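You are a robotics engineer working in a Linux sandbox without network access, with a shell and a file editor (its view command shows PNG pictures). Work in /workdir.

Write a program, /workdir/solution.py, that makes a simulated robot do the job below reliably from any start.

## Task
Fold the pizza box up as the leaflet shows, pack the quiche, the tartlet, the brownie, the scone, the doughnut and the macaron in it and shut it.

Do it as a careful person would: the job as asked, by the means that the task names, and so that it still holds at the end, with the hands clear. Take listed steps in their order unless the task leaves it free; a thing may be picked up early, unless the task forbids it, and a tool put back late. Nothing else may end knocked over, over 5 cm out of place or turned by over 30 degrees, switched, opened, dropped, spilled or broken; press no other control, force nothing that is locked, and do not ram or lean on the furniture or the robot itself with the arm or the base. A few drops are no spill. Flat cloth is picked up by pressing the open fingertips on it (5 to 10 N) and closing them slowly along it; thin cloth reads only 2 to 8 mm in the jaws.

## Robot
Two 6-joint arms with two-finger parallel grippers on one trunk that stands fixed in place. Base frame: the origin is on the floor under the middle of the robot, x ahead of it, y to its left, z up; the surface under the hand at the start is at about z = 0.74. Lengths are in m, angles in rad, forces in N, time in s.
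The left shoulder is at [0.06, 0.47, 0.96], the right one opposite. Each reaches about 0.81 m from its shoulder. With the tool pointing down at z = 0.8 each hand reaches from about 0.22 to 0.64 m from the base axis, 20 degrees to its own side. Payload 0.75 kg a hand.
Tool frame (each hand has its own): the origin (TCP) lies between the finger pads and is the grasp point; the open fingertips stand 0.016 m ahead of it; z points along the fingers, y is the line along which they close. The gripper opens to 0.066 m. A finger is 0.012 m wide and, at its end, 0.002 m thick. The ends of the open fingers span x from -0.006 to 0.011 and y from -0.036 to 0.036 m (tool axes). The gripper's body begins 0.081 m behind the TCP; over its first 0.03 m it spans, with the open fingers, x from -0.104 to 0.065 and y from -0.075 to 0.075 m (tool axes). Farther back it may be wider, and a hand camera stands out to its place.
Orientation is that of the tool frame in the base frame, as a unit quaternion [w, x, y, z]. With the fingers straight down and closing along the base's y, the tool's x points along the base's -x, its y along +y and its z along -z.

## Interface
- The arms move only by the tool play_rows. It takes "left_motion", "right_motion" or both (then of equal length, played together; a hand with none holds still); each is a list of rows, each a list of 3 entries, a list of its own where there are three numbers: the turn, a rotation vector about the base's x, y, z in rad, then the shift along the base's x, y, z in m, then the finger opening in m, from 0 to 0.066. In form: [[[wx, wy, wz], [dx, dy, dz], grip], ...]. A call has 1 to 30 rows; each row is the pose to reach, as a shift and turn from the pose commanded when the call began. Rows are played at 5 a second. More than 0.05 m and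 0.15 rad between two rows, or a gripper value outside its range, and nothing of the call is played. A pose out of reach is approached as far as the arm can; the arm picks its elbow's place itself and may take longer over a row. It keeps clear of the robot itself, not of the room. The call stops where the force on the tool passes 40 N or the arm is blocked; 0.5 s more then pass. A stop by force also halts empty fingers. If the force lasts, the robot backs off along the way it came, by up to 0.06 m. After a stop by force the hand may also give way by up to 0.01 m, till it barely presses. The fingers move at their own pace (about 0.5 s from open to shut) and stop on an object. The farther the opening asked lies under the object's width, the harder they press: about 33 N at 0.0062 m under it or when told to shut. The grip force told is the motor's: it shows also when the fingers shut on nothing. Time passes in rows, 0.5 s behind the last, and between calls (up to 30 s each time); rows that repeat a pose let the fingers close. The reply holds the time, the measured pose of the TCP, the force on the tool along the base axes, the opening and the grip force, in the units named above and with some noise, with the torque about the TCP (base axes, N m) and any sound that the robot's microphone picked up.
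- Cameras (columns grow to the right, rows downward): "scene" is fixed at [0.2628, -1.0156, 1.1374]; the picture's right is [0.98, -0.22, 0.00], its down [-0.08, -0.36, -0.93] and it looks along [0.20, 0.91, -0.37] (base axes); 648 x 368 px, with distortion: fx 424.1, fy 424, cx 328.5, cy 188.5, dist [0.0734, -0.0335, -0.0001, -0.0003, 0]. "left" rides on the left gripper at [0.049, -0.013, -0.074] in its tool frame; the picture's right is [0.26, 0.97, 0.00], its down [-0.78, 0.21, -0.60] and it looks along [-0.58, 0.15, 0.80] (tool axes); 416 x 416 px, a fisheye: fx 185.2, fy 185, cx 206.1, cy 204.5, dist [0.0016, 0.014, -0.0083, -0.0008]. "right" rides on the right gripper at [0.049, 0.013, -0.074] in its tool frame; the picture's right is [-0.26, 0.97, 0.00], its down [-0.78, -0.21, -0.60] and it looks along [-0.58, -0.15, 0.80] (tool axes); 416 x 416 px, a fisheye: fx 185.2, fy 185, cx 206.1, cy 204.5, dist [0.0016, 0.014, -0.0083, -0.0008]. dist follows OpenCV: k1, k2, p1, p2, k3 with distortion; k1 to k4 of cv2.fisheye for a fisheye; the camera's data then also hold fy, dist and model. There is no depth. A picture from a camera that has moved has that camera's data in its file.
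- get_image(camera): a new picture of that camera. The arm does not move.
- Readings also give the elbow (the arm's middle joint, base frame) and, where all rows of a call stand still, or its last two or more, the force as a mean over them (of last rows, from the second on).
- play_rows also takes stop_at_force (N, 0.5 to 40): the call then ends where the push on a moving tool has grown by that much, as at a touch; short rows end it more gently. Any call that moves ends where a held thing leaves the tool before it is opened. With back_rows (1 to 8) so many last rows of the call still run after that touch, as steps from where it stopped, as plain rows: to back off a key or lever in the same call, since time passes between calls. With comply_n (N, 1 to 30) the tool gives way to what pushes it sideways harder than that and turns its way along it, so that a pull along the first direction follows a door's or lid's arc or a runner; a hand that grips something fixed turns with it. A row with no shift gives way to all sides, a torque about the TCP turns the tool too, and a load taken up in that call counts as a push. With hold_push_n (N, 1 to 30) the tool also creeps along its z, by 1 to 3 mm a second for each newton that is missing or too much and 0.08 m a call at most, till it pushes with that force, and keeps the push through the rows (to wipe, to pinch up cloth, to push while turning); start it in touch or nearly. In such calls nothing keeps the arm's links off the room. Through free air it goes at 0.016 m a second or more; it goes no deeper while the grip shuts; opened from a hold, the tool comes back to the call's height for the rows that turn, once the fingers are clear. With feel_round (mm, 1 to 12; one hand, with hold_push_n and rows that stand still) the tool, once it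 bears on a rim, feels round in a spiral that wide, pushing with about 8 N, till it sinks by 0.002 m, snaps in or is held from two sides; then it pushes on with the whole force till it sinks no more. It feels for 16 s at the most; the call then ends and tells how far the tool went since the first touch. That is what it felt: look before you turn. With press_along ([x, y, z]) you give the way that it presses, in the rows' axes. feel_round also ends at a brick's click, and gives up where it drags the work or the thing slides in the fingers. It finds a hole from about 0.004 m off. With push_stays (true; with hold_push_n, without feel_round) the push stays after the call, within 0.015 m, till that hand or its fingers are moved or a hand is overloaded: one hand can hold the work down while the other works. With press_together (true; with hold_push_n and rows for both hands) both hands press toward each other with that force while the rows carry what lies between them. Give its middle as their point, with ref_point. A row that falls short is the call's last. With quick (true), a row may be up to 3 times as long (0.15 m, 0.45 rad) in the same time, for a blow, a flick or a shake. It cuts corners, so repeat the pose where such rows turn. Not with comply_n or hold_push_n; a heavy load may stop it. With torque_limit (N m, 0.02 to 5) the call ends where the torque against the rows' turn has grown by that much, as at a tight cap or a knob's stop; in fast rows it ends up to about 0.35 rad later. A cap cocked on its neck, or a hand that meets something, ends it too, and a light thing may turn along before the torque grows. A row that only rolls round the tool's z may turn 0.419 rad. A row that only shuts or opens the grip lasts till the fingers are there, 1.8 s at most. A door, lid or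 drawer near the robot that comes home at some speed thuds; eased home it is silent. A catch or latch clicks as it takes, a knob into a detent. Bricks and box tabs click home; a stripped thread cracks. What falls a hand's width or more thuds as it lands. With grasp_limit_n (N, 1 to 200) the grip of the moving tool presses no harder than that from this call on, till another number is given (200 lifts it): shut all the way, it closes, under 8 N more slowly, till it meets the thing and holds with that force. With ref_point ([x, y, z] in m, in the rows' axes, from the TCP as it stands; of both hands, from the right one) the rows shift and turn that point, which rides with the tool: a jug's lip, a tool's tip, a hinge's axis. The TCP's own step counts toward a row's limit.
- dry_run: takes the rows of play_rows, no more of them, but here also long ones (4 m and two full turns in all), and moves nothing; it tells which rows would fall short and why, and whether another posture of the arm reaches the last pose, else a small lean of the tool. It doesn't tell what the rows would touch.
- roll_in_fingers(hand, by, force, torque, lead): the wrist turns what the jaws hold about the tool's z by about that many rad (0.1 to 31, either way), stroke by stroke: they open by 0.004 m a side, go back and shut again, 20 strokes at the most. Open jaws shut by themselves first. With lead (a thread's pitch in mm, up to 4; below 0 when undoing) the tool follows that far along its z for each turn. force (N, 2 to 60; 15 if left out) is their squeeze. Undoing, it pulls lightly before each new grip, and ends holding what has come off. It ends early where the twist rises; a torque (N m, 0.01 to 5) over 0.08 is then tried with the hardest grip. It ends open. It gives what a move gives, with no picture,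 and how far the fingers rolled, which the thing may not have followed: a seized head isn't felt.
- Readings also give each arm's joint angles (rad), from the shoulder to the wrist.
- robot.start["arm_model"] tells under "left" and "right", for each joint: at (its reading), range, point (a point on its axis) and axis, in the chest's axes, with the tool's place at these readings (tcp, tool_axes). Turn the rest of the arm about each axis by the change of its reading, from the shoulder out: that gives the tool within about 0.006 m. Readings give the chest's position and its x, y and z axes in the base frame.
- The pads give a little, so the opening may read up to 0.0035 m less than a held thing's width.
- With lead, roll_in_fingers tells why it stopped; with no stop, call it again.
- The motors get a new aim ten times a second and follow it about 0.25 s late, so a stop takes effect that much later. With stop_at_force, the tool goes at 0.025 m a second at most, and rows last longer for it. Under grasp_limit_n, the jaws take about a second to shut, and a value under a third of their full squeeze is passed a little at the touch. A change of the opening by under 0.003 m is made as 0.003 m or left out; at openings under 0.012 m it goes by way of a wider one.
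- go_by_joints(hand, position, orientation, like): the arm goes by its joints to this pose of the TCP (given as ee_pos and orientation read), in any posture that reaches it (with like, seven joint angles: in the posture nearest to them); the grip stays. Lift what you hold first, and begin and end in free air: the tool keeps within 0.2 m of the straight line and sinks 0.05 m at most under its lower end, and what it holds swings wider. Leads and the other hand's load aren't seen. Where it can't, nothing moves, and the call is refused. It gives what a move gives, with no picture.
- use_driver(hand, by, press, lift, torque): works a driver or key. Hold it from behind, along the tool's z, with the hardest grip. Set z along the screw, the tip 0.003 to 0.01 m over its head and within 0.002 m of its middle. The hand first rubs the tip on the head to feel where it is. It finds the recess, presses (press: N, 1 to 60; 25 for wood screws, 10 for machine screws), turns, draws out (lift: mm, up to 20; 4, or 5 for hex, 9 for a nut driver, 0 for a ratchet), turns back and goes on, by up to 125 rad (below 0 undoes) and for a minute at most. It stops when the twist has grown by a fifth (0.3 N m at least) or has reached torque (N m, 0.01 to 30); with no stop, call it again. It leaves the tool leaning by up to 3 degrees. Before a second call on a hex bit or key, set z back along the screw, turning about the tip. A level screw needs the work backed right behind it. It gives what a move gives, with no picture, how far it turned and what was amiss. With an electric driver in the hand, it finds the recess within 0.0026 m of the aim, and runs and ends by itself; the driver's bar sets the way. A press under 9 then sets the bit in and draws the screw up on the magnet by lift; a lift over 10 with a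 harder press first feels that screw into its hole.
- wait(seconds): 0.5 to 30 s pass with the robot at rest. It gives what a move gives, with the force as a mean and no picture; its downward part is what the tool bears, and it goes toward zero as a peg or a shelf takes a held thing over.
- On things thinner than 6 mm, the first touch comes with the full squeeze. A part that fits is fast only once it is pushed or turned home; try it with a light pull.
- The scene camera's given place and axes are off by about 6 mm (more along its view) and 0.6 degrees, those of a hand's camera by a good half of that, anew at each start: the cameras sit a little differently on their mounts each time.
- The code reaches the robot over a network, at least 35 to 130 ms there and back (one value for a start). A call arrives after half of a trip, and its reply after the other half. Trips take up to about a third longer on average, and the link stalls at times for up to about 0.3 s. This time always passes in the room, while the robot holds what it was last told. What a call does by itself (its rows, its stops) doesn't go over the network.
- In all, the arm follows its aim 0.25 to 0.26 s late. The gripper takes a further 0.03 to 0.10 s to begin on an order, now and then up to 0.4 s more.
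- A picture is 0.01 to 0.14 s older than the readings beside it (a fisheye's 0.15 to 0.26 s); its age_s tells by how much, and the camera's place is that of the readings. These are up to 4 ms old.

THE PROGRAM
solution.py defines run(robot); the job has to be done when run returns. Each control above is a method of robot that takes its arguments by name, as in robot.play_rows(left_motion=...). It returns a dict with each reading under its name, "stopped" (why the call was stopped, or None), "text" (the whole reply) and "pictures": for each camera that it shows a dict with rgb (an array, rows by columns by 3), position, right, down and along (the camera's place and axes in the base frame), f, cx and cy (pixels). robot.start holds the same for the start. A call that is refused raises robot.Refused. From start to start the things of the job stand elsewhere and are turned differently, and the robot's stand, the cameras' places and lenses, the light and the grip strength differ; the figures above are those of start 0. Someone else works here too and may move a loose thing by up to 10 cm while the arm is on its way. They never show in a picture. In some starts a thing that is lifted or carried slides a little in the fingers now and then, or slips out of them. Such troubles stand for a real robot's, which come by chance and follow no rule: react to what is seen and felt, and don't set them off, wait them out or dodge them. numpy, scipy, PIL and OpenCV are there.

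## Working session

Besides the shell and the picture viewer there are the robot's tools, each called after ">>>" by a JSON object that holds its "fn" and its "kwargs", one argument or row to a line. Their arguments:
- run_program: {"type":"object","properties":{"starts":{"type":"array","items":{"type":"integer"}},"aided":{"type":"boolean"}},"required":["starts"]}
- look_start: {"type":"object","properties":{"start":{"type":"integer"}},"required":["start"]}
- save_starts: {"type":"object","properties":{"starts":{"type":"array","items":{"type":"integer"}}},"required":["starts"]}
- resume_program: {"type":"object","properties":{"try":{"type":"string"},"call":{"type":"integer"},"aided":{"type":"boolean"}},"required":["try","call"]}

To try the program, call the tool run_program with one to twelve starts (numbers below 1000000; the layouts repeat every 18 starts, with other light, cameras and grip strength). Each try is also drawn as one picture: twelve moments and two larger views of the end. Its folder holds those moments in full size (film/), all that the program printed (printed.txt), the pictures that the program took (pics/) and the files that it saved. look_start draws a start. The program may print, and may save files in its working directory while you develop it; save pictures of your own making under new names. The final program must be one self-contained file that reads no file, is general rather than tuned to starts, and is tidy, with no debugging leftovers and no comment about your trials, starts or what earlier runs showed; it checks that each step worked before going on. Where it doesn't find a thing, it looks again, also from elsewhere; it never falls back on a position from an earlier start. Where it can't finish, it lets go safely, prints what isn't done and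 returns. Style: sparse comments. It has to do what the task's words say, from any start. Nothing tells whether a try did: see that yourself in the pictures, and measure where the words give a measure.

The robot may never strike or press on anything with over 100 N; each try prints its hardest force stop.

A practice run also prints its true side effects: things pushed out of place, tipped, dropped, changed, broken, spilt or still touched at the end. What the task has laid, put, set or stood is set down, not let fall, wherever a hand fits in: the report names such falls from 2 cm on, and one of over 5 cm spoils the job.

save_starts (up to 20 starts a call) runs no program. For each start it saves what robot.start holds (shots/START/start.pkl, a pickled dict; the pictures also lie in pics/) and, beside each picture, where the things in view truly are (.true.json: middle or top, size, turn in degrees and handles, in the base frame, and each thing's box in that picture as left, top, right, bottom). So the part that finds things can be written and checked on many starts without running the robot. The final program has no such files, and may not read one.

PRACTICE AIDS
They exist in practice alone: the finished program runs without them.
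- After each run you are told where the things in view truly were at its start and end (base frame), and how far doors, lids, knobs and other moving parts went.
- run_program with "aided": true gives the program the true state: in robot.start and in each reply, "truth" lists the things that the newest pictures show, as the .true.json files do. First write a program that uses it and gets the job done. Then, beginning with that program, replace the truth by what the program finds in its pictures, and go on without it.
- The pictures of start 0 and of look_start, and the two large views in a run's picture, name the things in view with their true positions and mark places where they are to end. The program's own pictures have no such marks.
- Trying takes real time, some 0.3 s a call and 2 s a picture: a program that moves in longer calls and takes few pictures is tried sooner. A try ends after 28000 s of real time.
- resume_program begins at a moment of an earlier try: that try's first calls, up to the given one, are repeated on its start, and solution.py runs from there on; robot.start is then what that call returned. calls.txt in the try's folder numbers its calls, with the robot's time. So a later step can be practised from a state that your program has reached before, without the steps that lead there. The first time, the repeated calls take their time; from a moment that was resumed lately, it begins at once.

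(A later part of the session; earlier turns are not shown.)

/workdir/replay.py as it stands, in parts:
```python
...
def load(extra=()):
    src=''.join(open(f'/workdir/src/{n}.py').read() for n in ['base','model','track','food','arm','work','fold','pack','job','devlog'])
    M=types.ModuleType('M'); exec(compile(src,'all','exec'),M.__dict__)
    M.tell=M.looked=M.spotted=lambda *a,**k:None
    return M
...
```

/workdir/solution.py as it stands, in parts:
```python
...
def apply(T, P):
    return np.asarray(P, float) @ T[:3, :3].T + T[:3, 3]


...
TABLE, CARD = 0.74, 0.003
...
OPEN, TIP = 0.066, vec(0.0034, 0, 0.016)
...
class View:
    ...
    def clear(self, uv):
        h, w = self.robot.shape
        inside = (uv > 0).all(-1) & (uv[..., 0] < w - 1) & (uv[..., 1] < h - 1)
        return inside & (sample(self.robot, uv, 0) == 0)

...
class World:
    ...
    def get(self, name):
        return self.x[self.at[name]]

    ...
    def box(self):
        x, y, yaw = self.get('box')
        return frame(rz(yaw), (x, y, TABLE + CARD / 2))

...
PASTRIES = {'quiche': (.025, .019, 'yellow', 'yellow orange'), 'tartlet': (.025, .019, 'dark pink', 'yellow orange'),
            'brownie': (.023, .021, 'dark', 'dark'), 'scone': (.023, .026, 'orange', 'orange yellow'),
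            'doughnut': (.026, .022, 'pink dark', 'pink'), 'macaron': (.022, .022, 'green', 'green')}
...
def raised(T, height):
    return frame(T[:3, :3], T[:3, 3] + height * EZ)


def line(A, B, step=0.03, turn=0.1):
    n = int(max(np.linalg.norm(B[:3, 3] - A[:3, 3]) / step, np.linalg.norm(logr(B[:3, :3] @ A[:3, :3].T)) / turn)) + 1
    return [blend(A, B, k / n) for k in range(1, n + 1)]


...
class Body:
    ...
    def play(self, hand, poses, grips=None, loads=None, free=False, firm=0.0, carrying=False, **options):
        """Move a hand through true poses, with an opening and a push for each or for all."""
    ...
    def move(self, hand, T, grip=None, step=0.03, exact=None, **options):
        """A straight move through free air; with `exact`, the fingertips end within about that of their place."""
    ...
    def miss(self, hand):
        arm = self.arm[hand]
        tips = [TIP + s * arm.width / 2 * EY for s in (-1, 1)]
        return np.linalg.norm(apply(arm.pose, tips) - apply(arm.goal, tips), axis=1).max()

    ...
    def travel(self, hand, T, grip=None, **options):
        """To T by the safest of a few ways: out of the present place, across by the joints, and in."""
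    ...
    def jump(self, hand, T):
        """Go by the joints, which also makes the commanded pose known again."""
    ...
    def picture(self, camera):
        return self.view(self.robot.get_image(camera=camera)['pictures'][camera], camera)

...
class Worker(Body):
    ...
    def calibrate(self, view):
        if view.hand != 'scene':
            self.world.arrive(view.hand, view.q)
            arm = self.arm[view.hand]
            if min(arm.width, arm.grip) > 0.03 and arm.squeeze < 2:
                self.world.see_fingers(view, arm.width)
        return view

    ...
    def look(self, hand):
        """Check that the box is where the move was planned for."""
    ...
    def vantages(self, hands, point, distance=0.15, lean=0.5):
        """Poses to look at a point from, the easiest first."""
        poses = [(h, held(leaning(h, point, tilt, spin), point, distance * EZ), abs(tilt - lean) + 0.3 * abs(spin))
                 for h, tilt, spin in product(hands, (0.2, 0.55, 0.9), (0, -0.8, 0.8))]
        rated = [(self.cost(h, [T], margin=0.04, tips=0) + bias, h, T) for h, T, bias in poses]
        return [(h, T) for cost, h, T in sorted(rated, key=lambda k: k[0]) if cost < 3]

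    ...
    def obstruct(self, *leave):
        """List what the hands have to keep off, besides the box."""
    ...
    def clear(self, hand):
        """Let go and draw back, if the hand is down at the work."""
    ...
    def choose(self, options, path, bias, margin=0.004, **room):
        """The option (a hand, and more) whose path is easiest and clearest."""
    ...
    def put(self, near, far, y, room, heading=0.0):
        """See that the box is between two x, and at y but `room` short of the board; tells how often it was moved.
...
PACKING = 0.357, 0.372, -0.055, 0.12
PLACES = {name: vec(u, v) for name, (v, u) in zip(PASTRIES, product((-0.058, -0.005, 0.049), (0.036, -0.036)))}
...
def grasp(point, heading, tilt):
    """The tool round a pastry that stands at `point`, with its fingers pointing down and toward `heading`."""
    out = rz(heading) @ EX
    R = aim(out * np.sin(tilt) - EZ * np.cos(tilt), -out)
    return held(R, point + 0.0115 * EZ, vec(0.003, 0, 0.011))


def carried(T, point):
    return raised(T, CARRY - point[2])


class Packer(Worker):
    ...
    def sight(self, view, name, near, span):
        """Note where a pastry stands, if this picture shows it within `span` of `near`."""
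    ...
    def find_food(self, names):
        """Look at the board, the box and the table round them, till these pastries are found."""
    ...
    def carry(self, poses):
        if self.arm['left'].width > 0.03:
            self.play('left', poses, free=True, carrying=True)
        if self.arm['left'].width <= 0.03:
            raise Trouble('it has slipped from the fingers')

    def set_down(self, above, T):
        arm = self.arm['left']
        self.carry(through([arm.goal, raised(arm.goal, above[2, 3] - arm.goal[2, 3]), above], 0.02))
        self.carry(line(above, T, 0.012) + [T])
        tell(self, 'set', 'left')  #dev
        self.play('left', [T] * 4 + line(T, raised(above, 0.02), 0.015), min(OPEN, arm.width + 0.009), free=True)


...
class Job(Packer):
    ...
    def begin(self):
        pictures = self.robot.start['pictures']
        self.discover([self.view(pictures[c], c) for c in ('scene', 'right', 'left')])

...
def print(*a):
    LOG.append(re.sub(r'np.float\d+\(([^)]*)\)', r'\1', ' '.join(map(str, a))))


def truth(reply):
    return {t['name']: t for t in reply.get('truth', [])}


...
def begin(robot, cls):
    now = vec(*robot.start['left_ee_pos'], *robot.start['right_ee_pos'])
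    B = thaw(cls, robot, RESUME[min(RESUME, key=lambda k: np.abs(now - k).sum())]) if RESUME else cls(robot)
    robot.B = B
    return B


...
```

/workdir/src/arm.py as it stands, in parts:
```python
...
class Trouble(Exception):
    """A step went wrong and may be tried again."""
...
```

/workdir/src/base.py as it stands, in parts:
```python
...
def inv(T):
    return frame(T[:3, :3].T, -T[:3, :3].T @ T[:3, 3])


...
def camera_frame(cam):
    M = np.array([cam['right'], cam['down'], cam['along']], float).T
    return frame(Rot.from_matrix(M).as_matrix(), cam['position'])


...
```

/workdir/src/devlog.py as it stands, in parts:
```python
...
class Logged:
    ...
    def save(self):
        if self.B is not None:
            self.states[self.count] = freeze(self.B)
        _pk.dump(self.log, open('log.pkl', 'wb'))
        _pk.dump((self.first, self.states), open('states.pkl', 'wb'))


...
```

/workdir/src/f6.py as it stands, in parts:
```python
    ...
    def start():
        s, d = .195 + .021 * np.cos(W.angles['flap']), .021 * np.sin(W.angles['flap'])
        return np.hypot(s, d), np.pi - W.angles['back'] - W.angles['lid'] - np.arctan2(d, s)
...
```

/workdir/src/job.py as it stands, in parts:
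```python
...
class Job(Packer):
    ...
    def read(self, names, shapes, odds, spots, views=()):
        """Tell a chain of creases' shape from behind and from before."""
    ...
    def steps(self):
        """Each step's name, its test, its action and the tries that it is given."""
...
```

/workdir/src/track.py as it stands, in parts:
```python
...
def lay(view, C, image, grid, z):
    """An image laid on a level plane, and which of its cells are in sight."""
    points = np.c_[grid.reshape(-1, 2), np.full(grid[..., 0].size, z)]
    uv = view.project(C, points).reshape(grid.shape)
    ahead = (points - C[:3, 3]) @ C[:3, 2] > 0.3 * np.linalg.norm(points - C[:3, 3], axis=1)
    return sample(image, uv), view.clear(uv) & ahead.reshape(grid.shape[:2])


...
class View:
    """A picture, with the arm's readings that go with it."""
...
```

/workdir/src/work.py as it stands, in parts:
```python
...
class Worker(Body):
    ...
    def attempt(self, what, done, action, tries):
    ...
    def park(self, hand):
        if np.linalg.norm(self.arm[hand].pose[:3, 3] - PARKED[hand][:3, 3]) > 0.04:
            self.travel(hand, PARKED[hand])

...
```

```bash
cd /workdir && sed -n 80,120p src/dev.py; cat src/devlog.py; grep -n "def lay" -A16 src/track.py src/base.py; grep -n "def brownness" -A14 src/track.py; grep -n "class View" -A45 src/*.py | grep -v _v[0-9] | cut -d- -f3- | head -60
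```

```text
    t = truth(B.robot.log[-1][2]).get(name)
    s = f'{B.robot.count} see {name} {found[0]:.2f} ({found[1][0]*1e3:.0f},{found[1][1]*1e3:.0f},{found[1][2]*1e3:.0f})'
    if t:
        s += ' e(%.0f,%.0f) z%.0f tilt%.0f' % (*((found[1] - t['centre'])[:2] * 1e3), t['centre'][2] * 1e3, t['tilt'])
        if name == 'brownie':
            s += ' turn e%.0f' % (np.degrees(wrap(4 * (found[2] - np.radians(t['yaw'])))) / 4)
    print(s)


import pickle as _pk, base64 as _b64, copy as _cp


class Logged:
    def __init__(self, robot):
        self.r, self.log, self.states, self.first = robot, [], {}, 0
        self.start, self.Refused = robot.start, robot.Refused
        self.log.append(('start', {}, robot.start, None))
        self.note, self.B = None, None

    def __getattr__(self, name):
        def call(**kw):
            if self.B is not None:
                self.states[self.count] = freeze(self.B)
            r = getattr(self.r, name)(**kw)
            self.log.append((name, kw, r, self.note))
            self.note = None
            return r
        return call

    @property
    def count(self):
        return self.first + len(self.log) - 1

    def save(self):
        if self.B is not None:
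            self.states[self.count] = freeze(self.B)
        _pk.dump(self.log, open('log.pkl', 'wb'))
        _pk.dump((self.first, self.states), open('states.pkl', 'wb'))


def freeze(B):
    d = {k: v for k, v in vars(B).items() if k not in ('robot', 'world', 'arm')}
    return _pk.dumps(dict(body=d, world={k: v for k, v in vars(B.world).items() if k != 'debug'},
                          arm={h: {k: v for k, v in vars(a).items() if k != 'world'} for h, a in B.arm.items()}))


def thaw(cls, robot, text):
    first, raw = _pk.loads(_b64.b64decode(text))
    s = _pk.loads(raw)
    B = cls.__new__(cls)
    s['body'].pop('packed', None)
    vars(B).update(s['body'])
    B.robot, B.world, B.arm = robot, World(), {}
    vars(B.world).update(s['world'])
    vars(B.world).setdefault('locked', ())
    for h in HANDS:
        a = B.arm[h] = Arm.__new__(Arm)
        vars(a).update(s['arm'][h])
        a.world = B.world
        vars(a).setdefault('extra', np.zeros(6))
    robot.first = first
    vars(B).setdefault('fixtures', [])
    vars(B).setdefault('slack', 1.0)
    vars(B).setdefault('held', None)
    vars(B).setdefault('unsettled', None)
    vars(B).setdefault('placed', {})
    B.touch_ups = dict.fromkeys(HINGES, 0) | vars(B).get('touch_ups', {})
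    vars(B).setdefault('catches', dict.fromkeys(HINGES, 0))
    if B.arm['right'].grip > 0: B.held = None
    return B
src/track.py:28:def lay(view, C, image, grid, z):
src/track.py-29-    """An image laid on a level plane, and which of its cells are in sight."""
src/track.py-30-    points = np.c_[grid.reshape(-1, 2), np.full(grid[..., 0].size, z)]
src/track.py-31-    uv = view.project(C, points).reshape(grid.shape)
src/track.py-32-    ahead = (points - C[:3, 3]) @ C[:3, 2] > 0.3 * np.linalg.norm(points - C[:3, 3], axis=1)
src/track.py-33-    return sample(image, uv), view.clear(uv) & ahead.reshape(grid.shape[:2])
src/track.py-34-
src/track.py-35-
src/track.py-36-def brownness(view, C, z):
src/track.py-37-    chroma, seen = lay(view, C, view.chroma, GROUND, z)
src/track.py-38-    return (np.clip((chroma - 0.09) / 0.05, -1, 1) * seen).astype(np.float32)
src/track.py-39-
src/track.py-40-
src/track.py-41-def match(clues, turns, near, span):
src/track.py-42-    """The place and turn at which outlines fit maps of the table best."""
src/track.py-43-    best, n = (-np.inf,), 125
src/track.py-44-    for turn in turns:
36:def brownness(view, C, z):
37-    chroma, seen = lay(view, C, view.chroma, GROUND, z)
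38-    return (np.clip((chroma - 0.09) / 0.05, -1, 1) * seen).astype(np.float32)
39-
40-
41-def match(clues, turns, near, span):
42-    """The place and turn at which outlines fit maps of the table best."""
43-    best, n = (-np.inf,), 125
44-    for turn in turns:
45-        score = np.where(np.abs(GROUND - near).max(2) > span, -np.inf, 0)
46-        for evidence, outline in clues:
47-            inside = np.zeros((2 * n + 1, 2 * n + 1), np.float32)
48-            for shape in outline(turn):
49-                cv2.fillConvexPoly(inside, np.round(shape / CELL + n).astype(np.int32), 1)
50-            kernel = 2 * inside - 0.7 * cv2.erode(inside, np.ones((9, 9))) - cv2.dilate(inside, np.ones((9, 9)))
src/track.py:56:class View:
    """A picture, with the arm's readings that go with it."""

    def __init__(self, cam, hand, q=None, way=None, read=None):
        self.cam, self.hand, self.q, self.way, self.read = cam, hand, q, way, read
        rgb = cam['rgb'].astype(np.float32)
        self.rgb = rgb
        bright = rgb.mean(2)
        grey = (bright > 0.5 * np.percentile(bright, 90)) & (rgb.max(2) < 250)
        grey &= np.abs(np.log((rgb[..., 0] + 1) / (rgb[..., 2] + 1))) < 0.27
        grey &= np.abs(np.log((2 * rgb[..., 1] + 1) / (rgb[..., 0] + rgb[..., 2] + 1))) < 0.08
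        white = np.median(rgb[grey] / bright[grey, None], 0) if grey.sum() > 300 else np.ones(3)
        self.rgb = rgb = cv2.GaussianBlur(rgb / white.astype(np.float32), (0, 0), 0.7)
        self.brown = rgb[..., 0] - rgb[..., 2]
        self.bright = rgb.mean(2)
        self.chroma = self.brown / (rgb[..., 0] + rgb[..., 2] + 12)
        self.robot = np.zeros(self.bright.shape, np.uint8)

    def mask(self, C, spheres, mount=None, width=None):
        """Mark the pixels that the robot itself takes up."""
        h, w = self.robot.shape
        y, x = np.indices((h, w))
        sight = rays(self.cam, np.c_[x[2::4, 2::4].ravel(), y[2::4, 2::4].ravel()]) @ C[:3, :3].T
        to = spheres[:, :3] - C[:3, 3]
        hit = (sight @ to.T > np.sqrt(((to**2).sum(1) - (spheres[:, 3] + 0.008)**2).clip(1e-6))).any(1)
        self.robot = cv2.resize(hit.reshape(x[2::4, 2::4].shape).astype(np.uint8), (w, h), interpolation=cv2.INTER_NEAREST)
        if mount is not None:
            blade = [(x0 + dx * t, dy, .016 - t) for t in np.linspace(0, .06, 7)
                     for x0, dx in ((.0083, .2), (-.0015, -.35)) for dy in (-.09 * t * (dx < 0), .002 + .45 * t)]
            knuckle = list(product((.0235, -.02), (.015, .031), (-.043, -.065)))
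            for s, part in product((-1, 1), (blade, knuckle)):
                points = (part + width / 2 * EY) * (1, s, 1)
                cv2.fillConvexPoly(self.robot, cv2.convexHull(self.project(mount, points).round().astype(np.int32)), 1)
            self.robot[(y > 0.62 * h) & (self.bright < 105) & (self.chroma < 0.075)] = 1
            self.robot = cv2.dilate(self.robot, np.ones((9, 9)))
            self.robot[np.hypot(x - self.cam['cx'], y - self.cam['cy']) > 195] = 1
        self.robot[[0, -1]] = self.robot[:, [0, -1]] = 1
        return self

    def clear(self, uv):
        h, w = self.robot.shape
        inside = (uv > 0).all(-1) & (uv[..., 0] < w - 1) & (uv[..., 1] < h - 1)
        return inside & (sample(self.robot, uv, 0) == 0)

    def project(self, C, points):
        return pixels(self.cam, (points - C[:3, 3]) @ C[:3, :3])
```

```bash
cd /workdir && cat > src/x13.py <<'EOF'


def pose_of(B, name):
    t = truth(B.robot.log[-1][2]).get(name)
    return (np.round(np.array(t['centre']) * 1e3), t['tilt']) if t else None


def snap(B, name, label, picture=False):
    a = B.arm['left']
    if picture:
        B.calibrate(B.picture('left'))
        print(f'{B.robot.count} PIC {label} {name}', pose_of(B, name))
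    else:
        print(f'  {label} w{a.width*1e3:.0f} g{a.squeeze:.0f} miss {B.miss("left")*1e3:.0f}')


def stroke(self, name, point, heading, tilt, low, high):
    arm = self.arm['left']

    def at(t, up):
        return raised(grasp(point, heading, t), up)

    self.play('left', [at(t, low + 0.001) for t in np.linspace(tilt, 0.8, 16)], free=True)
    self.move('left', at(0.8, low), exact=0.002)
    self.play('left', [arm.goal] * 9, 0.0, grasp_limit_n=3.5)
    snap(self, name, 'regrip')
    self.play('left', [at(0.8, 0.022)] * 2 + [at(t, 0.022) for t in np.linspace(0.8, -0.78, 16)], free=True)
    self.move('left', at(-0.78, high + 0.001), step=0.006, exact=0.002)
    self.play('left', [arm.goal] * 4 + line(arm.goal, at(-0.78, 0.07), 0.015), min(OPEN, arm.width + 0.009), free=True)


def come(self, name, point, heading, tilt, up, label):
    T = raised(grasp(point, heading, tilt), up)
    self.travel('left', carried(T, point), OPEN)
    snap(self, name, label + ' high', True)
    self.move('left', raised(T, 0.025))
    snap(self, name, label + ' low', True)
    self.move('left', T, step=0.015, exact=0.002)
    return T


def around(self, point, label):
    for _, T in self.vantages(['left'], point, 0.21, 0.2)[:3]:
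        self.travel('left', T, OPEN)
        snap(self, 'none', label, True)


def job(robot):
    B = begin(robot, Job)
    boxed = B.board is not None
    if not boxed:
        B.begin()
    else:
        B.put(*PACKING)
    B.find_food(list(PASTRIES))
    heads = {}
    rise = {n: (0.019 if n == 'brownie' else PASTRIES[n][0]) - 0.0115 for n in PASTRIES}
    for name in PASTRIES:
        print('==', name)
        B.obstruct(name)
        point, turn = B.food[name]
        options = turn + np.arange(4) * np.pi / 2 if name == 'brownie' else np.arange(-np.pi, np.pi, np.pi / 12)
        try:
            _, heads[name] = B.choose(product(['left'], options), lambda hand, h: [raised(grasp(point, h, t), up) for t, up in
                                     ((0.8, 0), (0, 0.02), (-0.78, 0.02), (-0.78, 0))], lambda *k: 0, tips=1)
            T = grasp(point, heads[name], 0.2)
            B.travel('left', carried(T, point), OPEN)
            for _ in range(2):
                B.sight(B.calibrate(B.picture('left')), name, B.food[name][0], 0.0)
                T = grasp(B.food[name][0], heads[name], 0.2)
                B.move('left', raised(T, 0.025))
            B.move('left', T, step=0.015, exact=0.002)
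            stroke(B, name, B.food[name][0], heads[name], 0.2, 0, rise[name])
        except (Trouble, KeyError) as e:
            print('trouble', e)
            B.clear('left')
    around(B, B.board[:3, 3], 'edge')
    for k, name in enumerate(PASTRIES):
        print('==', name)
        B.obstruct(name)
        try:
            point = B.food[name][0]
            T = come(B, name, point, heads[name], 0.2, rise[name], 'edge')
            up = rise[name]
            if not boxed or (k + ODD) % 2:
                stroke(B, name, point, heads[name], 0.2, rise[name], 0)
                T, up = come(B, name, point, heads[name], 0.2, 0, 'over'), 0
            if boxed:
                B.play('left', [T] * 9, 0.0, grasp_limit_n=3.5)
                place = apply(B.world.box, (*PLACES[name], CARD / 2))
                S = raised(grasp(place, B.world.get('box')[2] - np.pi / 2 + 0.15, 0.2), up + 0.001)
                B.carry(line(T, carried(T, point), 0.015))
                B.jump('left', carried(S, place))
                B.look('left')
                B.set_down(carried(S, place), S)
                B.food[name] = place, 0.0
                snap(B, name, 'boxed', True)
            else:
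                B.move('left', raised(T, 0.07))
        except (Trouble, KeyError) as e:
            print('trouble', e)
            B.clear('left')
    around(B, B.world.box[:3, 3] if boxed else B.board[:3, 3], 'end')


ODD = 0
EOF
./mk.py x13 127_start117@638 && grep -c . solution.py
```

```text
/workdir/runs/127_start117 638 ['clock']
2090
```

>>> {"fn": "resume_program", "kwargs": {
  "try": "127_start117",
  "call": 638,
  "aided": true
}}

```text
start 117: the program ran to its end; ended at 1228 s after 161 calls; force stops 0; side effects: bake tartlet was dropped, not set down; tartlet was let fall 9 cm into its place; picture: runs/132_start117/film.png
truly, at the start (base frame, m): pizza box middle [0.45, -0.125, 0.741], turned -176.0 degrees; quiche middle [0.624, 0.323, 0.759], turned 153.0 degrees; pizza box inside top [0.45, -0.126, 0.743], turned -176.0 degrees; tartlet middle [0.551, 0.361, 0.759], turned 153.0 degrees; brownie middle [0.586, 0.25, 0.76], turned 153.0 degrees; scone middle [0.513, 0.288, 0.763], turned 153.0 degrees; doughnut middle [0.548, 0.177, 0.761], turned 153.0 degrees; macaron middle [0.476, 0.215, 0.761], turned 153.0 degrees; pizza box right front ear middle [0.319, -0.006, 0.741], turned to -0.0 degrees (shut 90.0, open 0.0); pizza box right side middle [0.328, -0.133, 0.741], turned to 0.0 degrees (shut 90.0, open 0.0); pizza box front wall middle [0.44, 0.002, 0.741], turned to -0.0 degrees (shut 90.0, open 0.0); pizza box wall top middle [0.438, 0.03, 0.741], turned to -0.0 degrees (shut 90.0, open 0.0); pizza box inner wall middle [0.436, 0.058, 0.741], turned to 0.0 degrees (shut 90.0, open 0.0); pizza box right back ear middle [0.338, -0.259, 0.741], turned to 0.0 degrees (shut 90.0, open 0.0); pizza box back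 wall middle [0.459, -0.251, 0.741], turned to -0.0 degrees (shut 90.0, open 0.0); pizza box left front ear middle [0.562, 0.011, 0.741], turned to -0.0 degrees (shut 90.0, open 0.0)
truly, at the end (base frame, m): pizza box middle [0.366, -0.058, 0.741], turned 178.0 degrees; quiche middle [0.632, 0.329, 0.759], turned 149.0 degrees; pizza box inside top [0.366, -0.06, 0.743], turned 178.0 degrees; tartlet middle [0.596, 0.32, 0.772], turned -130.0 degrees; brownie middle [0.586, 0.248, 0.76], turned 154.0 degrees; scone middle [0.334, 0.373, 0.763], turned -19.0 degrees; doughnut middle [0.538, 0.17, 0.761], turned 139.0 degrees; macaron middle [0.328, -0.003, 0.754], turned -162.0 degrees; pizza box wall top middle [0.369, 0.04, 0.792], turned to 89.4 degrees (shut 90.0, open 0.0); pizza box front wall middle [0.369, 0.044, 0.767], turned to 89.4 degrees (shut 90.0, open 0.0); pizza box inner wall middle [0.369, 0.037, 0.767], turned to 89.8 degrees (shut 90.0, open 0.0); pizza box right front ear middle [0.302, 0.043, 0.767], turned to 89.6 degrees (shut 90.0, open 0.0); pizza box right lid wing middle [0.265, -0.297, 0.797], turned to 92.0 degrees (shut 90.0, open 0.0); pizza box lid flap middle [0.353, -0.401, 0.821], turned to 57.8 degrees (shut 90.0, open 0.0); pizza box left side middle [0.462, -0.062, 0.767], turned to 89.2 degrees (shut 90.0, open 0.0); pizza box right side middle [0.269, -0.054, 0.767], turned to 89.2 degrees (shut 90.0, open 0.0)
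truly, parts that move: pizza box right front ear turns from 90 (shut) to 0 (open) degrees: -0 at the start, -0 to 89.6 on the way, 89.6 at the end; pizza box right side turns from 90 (shut) to 0 (open) degrees: 0 at the start, 0 to 89.2 on the way, 89.2 at the end; pizza box front wall turns from 90 (shut) to 0 (open) degrees: -0 at the start, -0 to 89.4 on the way, 89.4 at the end; pizza box wall top turns from 90 (shut) to 0 (open) degrees: -0 at the start, -0 to 89.4 on the way, 89.4 at the end; pizza box inner wall turns from 90 (shut) to 0 (open) degrees: 0 at the start, 0 to 89.8 on the way, 89.8 at the end; pizza box right back ear turns from 90 (shut) to 0 (open) degrees: 0 at the start, 0 to 88.7 on the way, 88.7 at the end; pizza box back wall turns from 90 (shut) to 0 (open) degrees: -0 at the start, -0 to 14.2 on the way, 14.2 at the end; pizza box left front ear turns from 90 (shut) to 0 (open) degrees: -0 at the start, -0 to -0 on the way, -0 at the end
799 calls, cpu 16
== doughnut
trouble it has slipped from the fingers
== macaron
  regrip w42 g3 miss 1
```

```bash
cd /workdir && cut -c1-200 runs/132_start117/log.txt
```

```text
641 see quiche 1.00 (620,331,750) e(-4,8) z759 tilt0
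641 see tartlet 0.93 (546,369,750) e(-5,8) z759 tilt0
641 see brownie 0.97 (582,258,750) e(-4,8) z760 tilt0 turn e-2
641 see scone 1.00 (510,295,750) e(-3,7) z763 tilt0
641 see doughnut 1.00 (543,187,750) e(-5,10) z761 tilt0
641 see macaron 1.00 (473,223,750) e(-3,8) z761 tilt0
== quiche
  chose left 1.31 cost 4.94 strain 1.69
trouble out of reach
== tartlet
  chose left 1.57 cost 1.27 strain 0.71
644 see tartlet 0.94 (546,368,750) e(-5,7) z759 tilt0
646 see tartlet 0.90 (547,363,750) e(-4,2) z759 tilt0
  regrip w48 g5 miss 1
== brownie
  chose left 4.21 cost 4.84 strain 1.71
trouble out of reach
== scone
  chose left -1.83 cost 1.08 strain 0.43
657 see scone 0.99 (538,307,750) e(-4,11) z763 tilt0
659 see scone 0.95 (539,309,750) e(-3,13) z763 tilt0
  regrip w39 g5 miss 1
== doughnut
  chose left 1.05 cost 3.36 strain 1.21
670 see doughnut 0.99 (544,184,750) e(-4,7) z761 tilt0
672 see doughnut 0.89 (544,182,750) e(-4,5) z761 tilt0
  regrip w44 g4 miss 4
  stop left in row 17 (left hand): the held thing left the tool;
== macaron
  chose left -1.83 cost 1.32 strain 0.65
690 see macaron 1.00 (474,224,750) e(-2,9) z761 tilt0
692 see macaron 0.99 (473,228,750) e(-3,13) z761 tilt0
  regrip w42 g3 miss 1
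703 PIC edge none None
706 PIC edge none None
709 PIC edge none None
== quiche
trouble 'quiche'
== tartlet
712 PIC edge high tartlet (array([555., 346., 775.]), 90)
714 PIC edge low tartlet (array([555., 346., 775.]), 90)
  regrip w48 g4 miss 2
724 PIC over high tartlet (array([555., 347., 759.]), 180)
726 PIC over low tartlet (array([555., 347., 759.]), 180)
731 look l 0.16/123 0.24/103 0.08/232 LOST e(0,6,1) [be-~80 !]: s+=89 s-=89 fe-=90 be+=88 be-=89 top=89 inner=90 back=14 box(365,-58,741,-2,t0)
trouble the box is not seen
== brownie
trouble 'brownie'
== scone
734 PIC edge high scone (array([478., 325., 771.]), 86)
736 PIC edge low scone (array([361., 363., 763.]), 90)
  regrip w30 g0 miss 3
750 PIC over high scone (array([334., 373., 763.]), 90)
752 PIC over low scone (array([334., 373., 763.]), 90)
trouble it has slipped from the fingers
== doughnut
758 PIC edge high doughnut (array([536., 171., 761.]), 0)
760 PIC edge low doughnut (array([536., 171., 761.]), 0)
trouble it has slipped from the fingers
== macaron
766 PIC edge high macaron (array([479., 225., 771.]), 90)
768 PIC edge low macaron (array([479., 225., 771.]), 90)
  regrip w42 g3 miss 1
778 PIC over high macaron (array([479., 224., 761.]), 180)
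780 PIC over low macaron (array([479., 224., 761.]), 180)
786 look l 0.94/166 e(-1,6,0) [be-~80 !]: w-=92 front=89
788 set: l(-1,-1,3) w43 g4 F(-2,1,5)
790 PIC boxed macaron (array([328.,  -3., 754.]), 180)
793 PIC end none None
796 PIC end none None
799 PIC end none None
```

View /workdir/runs/132_start117/film.png

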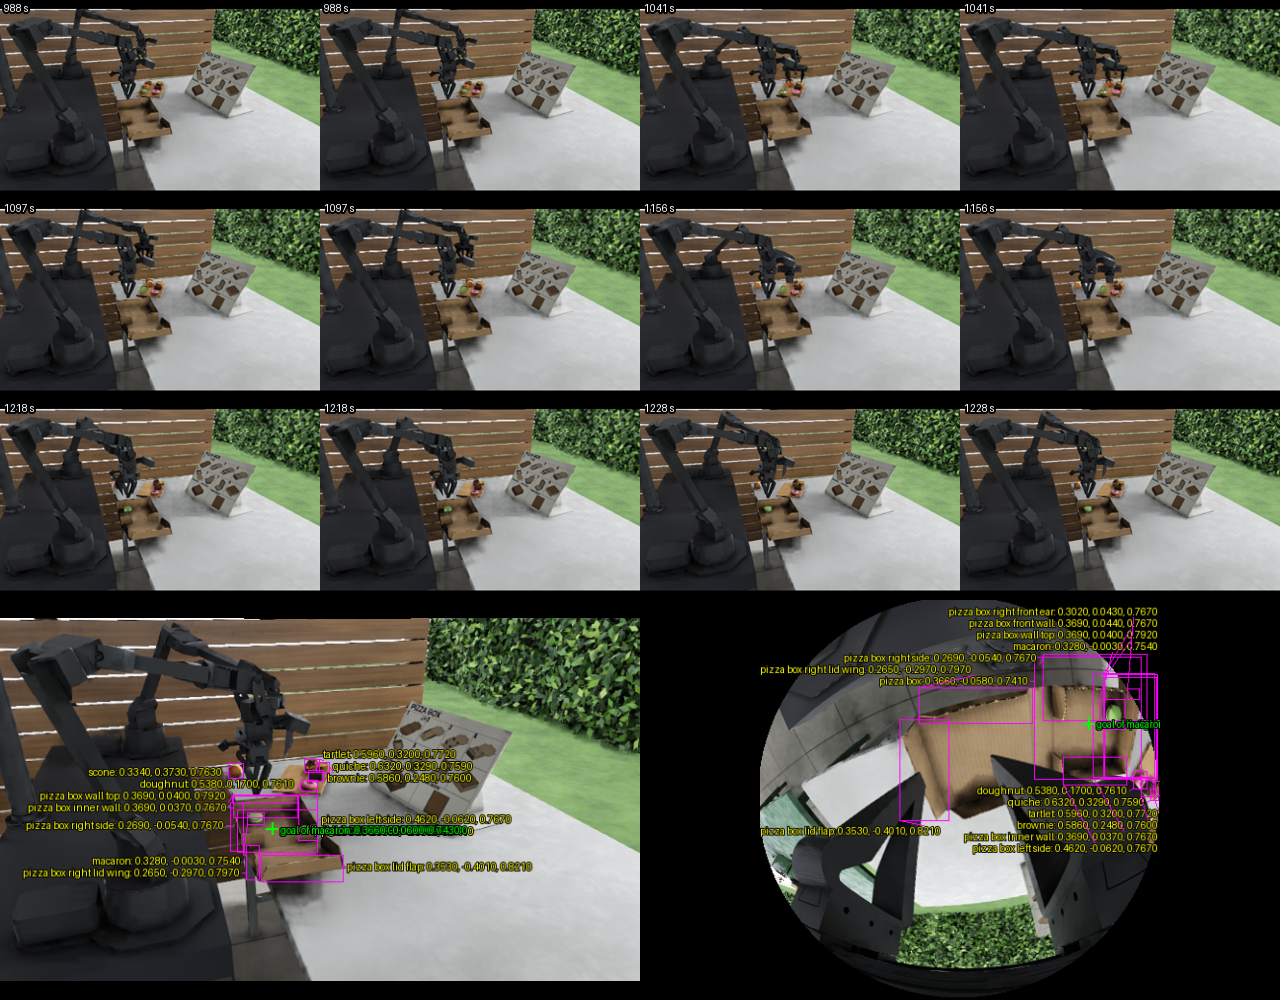

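```bash
cd /workdir && ls runs/132_start117/pics | tr '\n' ' ' | sed 's/[0-9]*_left.json//g'; cat t50.py; python3 - <<'EOF'
import pickle, numpy as np
from PIL import Image, ImageDraw
log=pickle.load(open('runs/132_start117/log.pkl','rb'))
want=[703,709,712,714,724,726,731,734,736,766,790,793]
W=Image.new('RGB',(416*4,416*3))
for i,c in enumerate(want):
    r=log[c-638][2]
    m=Image.fromarray(r['pictures']['left']['rgb'].astype(np.uint8)); ImageDraw.Draw(m).text((2,2),str(c))
    W.paste(m,(416*(i%4),416*(i//4)))
W.save('v/a.png')
EOF
```

```text
 698_left.png  701_left.png  703_left.png  714_left.png  716_left.png  728_left.png  730_left.png  748_left.png  750_left.png  761_left.png  764_left.png  768_left.png  771_left.png  773_left.png  783_left.png  785_left.png  790_left.png  793_left.png  795_left.png  810_left.png  812_left.png  818_left.png  820_left.png  826_left.png  828_left.png  838_left.png  840_left.png  846_left.png  851_left.png  854_left.png  857_left.png  860_left.png import sys,glob,os,re
from PIL import Image, ImageDraw
d=f'/workdir/runs/{sys.argv[1]}'
calls=[l.split() for l in open(d+'/calls.txt')]
gi=[(int(c[0]),float(c[1])) for c in calls if c[3]=='get_image']
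pics=sorted((p for p in glob.glob(d+'/pics/*.png') if not os.path.basename(p).startswith('000_')),key=lambda p:int(os.path.basename(p).split('_')[0]))
print(len(gi),len(pics))
a,b=int(sys.argv[2]),int(sys.argv[3]); size=int(sys.argv[4]) if len(sys.argv)>4 else 312
sel=[(g,p) for g,p in zip(gi,pics) if a<=g[0]<=b]
cols=max(1,1600//size); rows=(len(sel)+cols-1)//cols
W=Image.new('RGB',(min(cols,len(sel))*size,rows*size))
for k,((n,t),p) in enumerate(sel):
    m=Image.open(p).convert('RGB'); m.thumbnail((size,size)) if size<416 else None
    if size>416: m=m.resize((size,size*m.height//m.width))
    ImageDraw.Draw(m).text((3,3),f'{n} {t:.0f}s {os.path.basename(p)[:-4]}',fill=(255,255,0))
    W.paste(m,(k%cols*size,k//cols*size))
W.save('/workdir/v/a.png'); print(len(sel))
```

View /workdir/v/a.png

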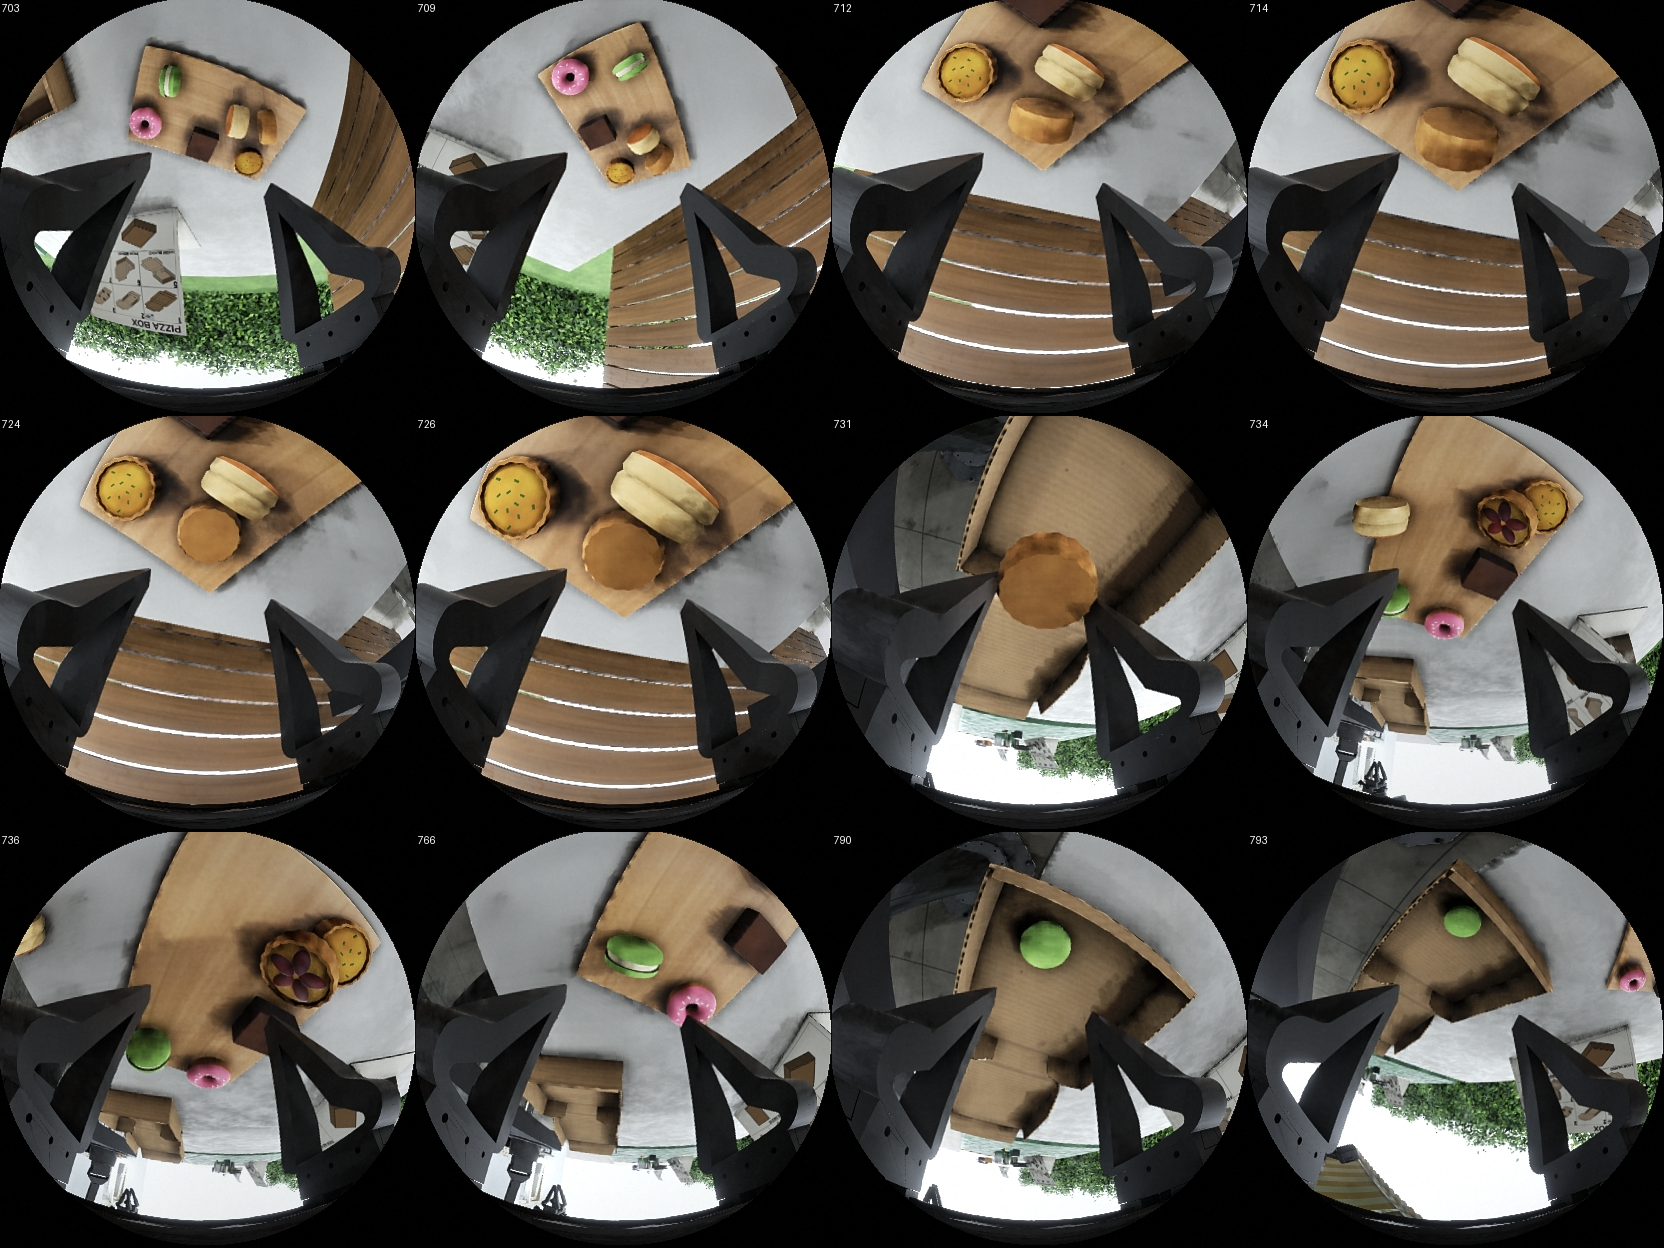

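```bash
cd /workdir && cat t44.py | head -40; cat rep.py | head -30; sed -n 1,40p mk.py
```

```text
import sys,glob,pickle,numpy as np
from PIL import Image
d=glob.glob(f'/workdir/runs/{sys.argv[1]}*')[0]
log=pickle.load(open(d+'/log.pkl','rb')); first=pickle.load(open(d+'/states.pkl','rb'))[0]
ims=[]
for k in map(int,sys.argv[2:]):
    n,kw,r,_=log[k-first]
    for c,p in r.get('pictures',{}).items():
        ims.append(Image.fromarray(np.array(p['rgb'],np.uint8)))
W=Image.new('RGB',(sum(m.width for m in ims),max(m.height for m in ims)))
x=0
for m in ims: W.paste(m,(x,0)); x+=m.width
W.save('v/a.png'); print(len(ims))
import sys,pickle,numpy as np,collections
R=pickle.load(open(f'/workdir/v/score_{sys.argv[1]}.pkl','rb')); verbose=len(sys.argv)>2
E=collections.defaultdict(list); Bx=[]; unseen=0; n=0; doubts=0
for run,rows,out in R:
    doubts+=sum('doubts' in o[2] for o in out); last={}
    for k,step,hand,seen,err,box,uns in rows:
        n+=1; unseen+=not seen
        if not seen:
            if verbose: print(run,k,step,hand,'UNSEEN')
            continue
        if box: Bx.append(box)
        bad={}
        for h,(a,b) in err.items():
            E[h.strip('+-')].append(a-b)
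            big=abs(a-b)>(25 if 'ear' in h else 15)
            if big and not last.get(h): bad[h]=(round(a),round(b))
            last[h]=big
        if bad and verbose: print(run,k,step,hand,bad,[o[2] for o in out if o[0]==k and 'doubts' in o[2]])
print('looks',n,'unseen',unseen,'doubts',doubts,'box rms',np.sqrt((np.array(Bx)**2).mean(0)).round(2))
for h,e in E.items():
    e=np.abs(e); print(f'{h:10s} n{len(e):5d} med {np.median(e):.1f} p90 {np.percentile(e,90):.1f} p99 {np.percentile(e,99):.1f} >15: {(e>15).sum()}')
#!/usr/bin/env python3
import sys,glob,pickle,base64,py_compile
args=[a for a in sys.argv[1:] if '@' not in a]; res={}
for spec in [a for a in sys.argv[1:] if '@' in a]:
    run,call=spec.split('@'); call=int(call)
    d=[x for x in glob.glob(f'/workdir/runs/{run}*') if '_' not in run or x.endswith(run)][0]
    first,st=pickle.load(open(d+'/states.pkl','rb'))
    log=pickle.load(open(d+'/log.pkl','rb'))
    if log[call-first][0]=='play_rows' and call-1 in st:
        a,b=pickle.loads(st[call]),pickle.loads(st[call-1])
        for h in a['arm']:
            for k in ('way','wanted','goal','load','grip','extra'): a['arm'][h][k]=b['arm'][h][k]
        st[call]=pickle.dumps(a)
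    r=[e[2] for e in log[:call-first+1] if 'left_ee_pos' in e[2]][-1]
    res[(*map(float,r['left_ee_pos']),*map(float,r['right_ee_pos']))]=base64.b64encode(pickle.dumps((call,st[call]))).decode(); print(d,call,[k for k in r if 'time' in k or 'clock' in k])
src=''.join(open(f'/workdir/src/{n}.py').read() for n in ['base','model','track','food','arm','work','fold','pack','job','devlog','dev']+args)
open('/workdir/solution.py','w').write(src+f'\n\nRESUME = {res!r}\n')
py_compile.compile('/workdir/solution.py',doraise=True)
```

```bash
cd /workdir && ls shots | tr '\n' ' '; cat > lib2.py <<'EOF'
import pickle,sys,numpy as np,cv2
from PIL import Image, ImageDraw
src=''.join(open(f'/workdir/src/{n}.py').read() for n in ['base','model','track','food','arm','work','fold','pack','job','devlog','dev'])
exec(compile(src,'all','exec'),globals())
from builtins import print
EOF
cat > t55.py <<'EOF'
exec(open('/workdir/lib2.py').read())
W=Image.new('RGB',(6*260,3*330))
for s in range(18):
    st=pickle.load(open(f'shots/{s}/start.pkl','rb'))
    cam=st['pictures']['scene']; v=View(cam,'scene'); C=camera_frame(cam)
    xs=np.arange(0.1,0.75,0.0025); ys=np.arange(0.6,-0.225,-0.0025)
    grid=np.stack(np.meshgrid(xs,ys),-1)
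    im,_=lay(v,C,cam['rgb'].astype(np.float32),grid,0.74)
    m=Image.fromarray(im.clip(0,255).astype(np.uint8)); d=ImageDraw.Draw(m)
    P=lambda x,y:((x-0.1)/0.0025,(0.6-y)/0.0025)
    d.rectangle([*P(0.33,0.33),*P(0.42,0.17)],outline=(255,0,0)); d.line([P(0.25,0.6),P(0.25,-0.2)],fill=(0,255,255)); d.text((2,2),str(s))
    W.paste(m,(s%6*260,s//6*330))
W.save('v/a.png')
EOF
python3 t55.py
```

```text
0 1 10 11 12 13 14 15 16 17 2 3 4 5 6 7 8 9 
```

View /workdir/v/a.png

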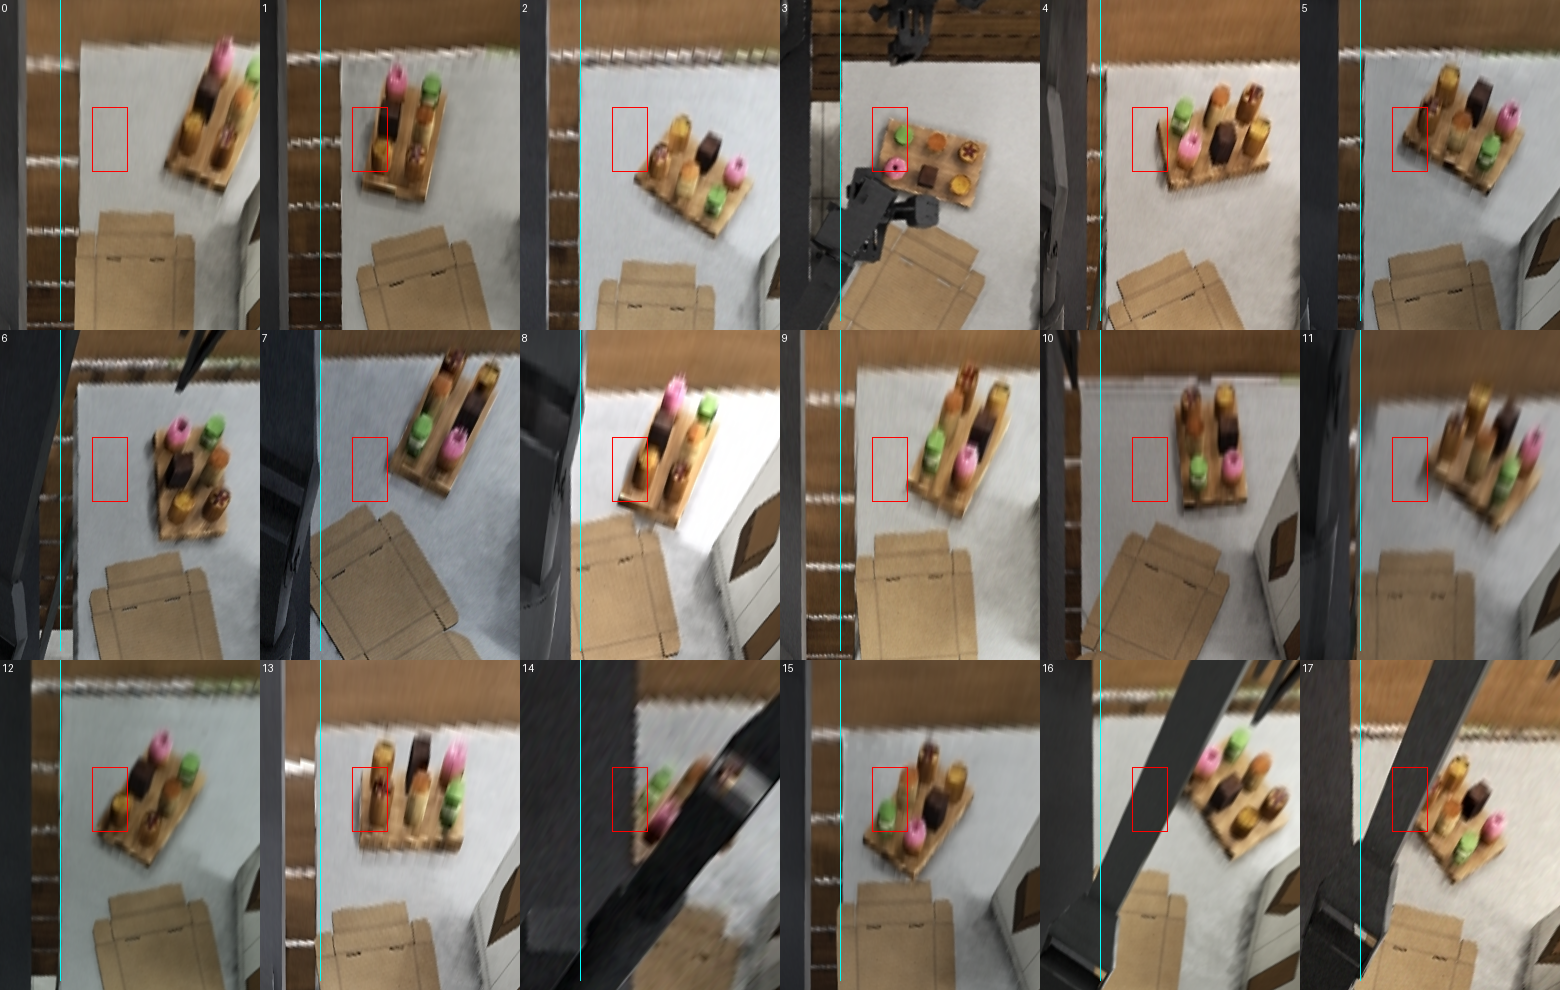

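```bash
cd /workdir && cat > src/x14.py <<'EOF'


class Dropper(Job):
    def carry(self, poses):
        arm = self.arm['left']
        far = np.linalg.norm(poses[-1][:2, 3] - poses[0][:2, 3]) > 0.12
        if far and self.drops.get(self.unsettled, 0) < 2 and arm.width > 0.03:
            self.drops[self.unsettled] = self.drops.get(self.unsettled, 0) + 1
            k = self.rng.integers(3, len(poses))
            self.play('left', poses[:k + 2], [0] * k + [arm.width + 0.01] * len(poses[k:k + 2]), free=True)
            self.play('left', [arm.goal] * 3, 0.0)
            self.picture('scene')
            self.picture('left')
            t = [truth(self.robot.log[-j][2]).get(self.unsettled) for j in (1, 2)]
            t = t[0] or t[1]
            print('DROP', self.unsettled, f'{k}/{len(poses)}', t and (np.round(np.array(t['centre']) * 1e3), 'tilt', t['tilt'],
                  'box', np.round(apply(inv(self.world.box), np.array(t['centre'])) * 1e3)))
            raise Trouble('it has slipped from the fingers')
        super().carry(poses)


def job(robot):
    B = begin(robot, Dropper)
    B.drops, B.rng = {}, np.random.default_rng()
    B.overturned = set()
    for what, done, action, tries in B.steps():
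        if what.startswith(('packing', 'turning')):
            print('RESULT', what, B.attempt(what, done, action, 8))
    B.park('right')
    for point in (B.board[:3, 3], B.world.box[:3, 3]):
        B.travel('left', B.vantages(['left'], point, 0.21, 0.2)[0][1], OPEN)
        B.picture('left')
    for name in PASTRIES:
        t = truth(B.robot.log[-1][2]).get(name)
        print('END', name, t and (np.round(apply(inv(B.world.box), np.array(t['centre'])) * 1e3), t['tilt']))
EOF
for s in 110 112 113 114 115 116 118 119 120 121; do echo -n "$s "; grep -m1 "== packing the quiche" runs/127_start$s/log.txt | cut -c1-40; done; grep -B6 -m1 "== packing the quiche" runs/127_start117/log.txt | cut -c1-80 | head -3;  ./mk.py x14 127_start117@638
```

```text
110 606 == packing the quiche:
112 638 == packing the quiche:
113 644 == packing the quiche:
114 662 == packing the quiche:
115 609 == packing the quiche: back=15
116 603 == packing the quiche: back=15
118 726 == packing the quiche: back=11
119 598 == packing the quiche: back=14
120 696 == packing the quiche:
121 611 == packing the quiche:
639 see quiche 1.00 (621,330,750) e(-3,7) z759 tilt0
639 see tartlet 0.92 (548,367,750) e(-3,6) z759 tilt0
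639 see brownie 0.96 (584,256,750) e(-2,6) z760 tilt0 turn e-2
/workdir/runs/127_start117 638 ['clock']
```

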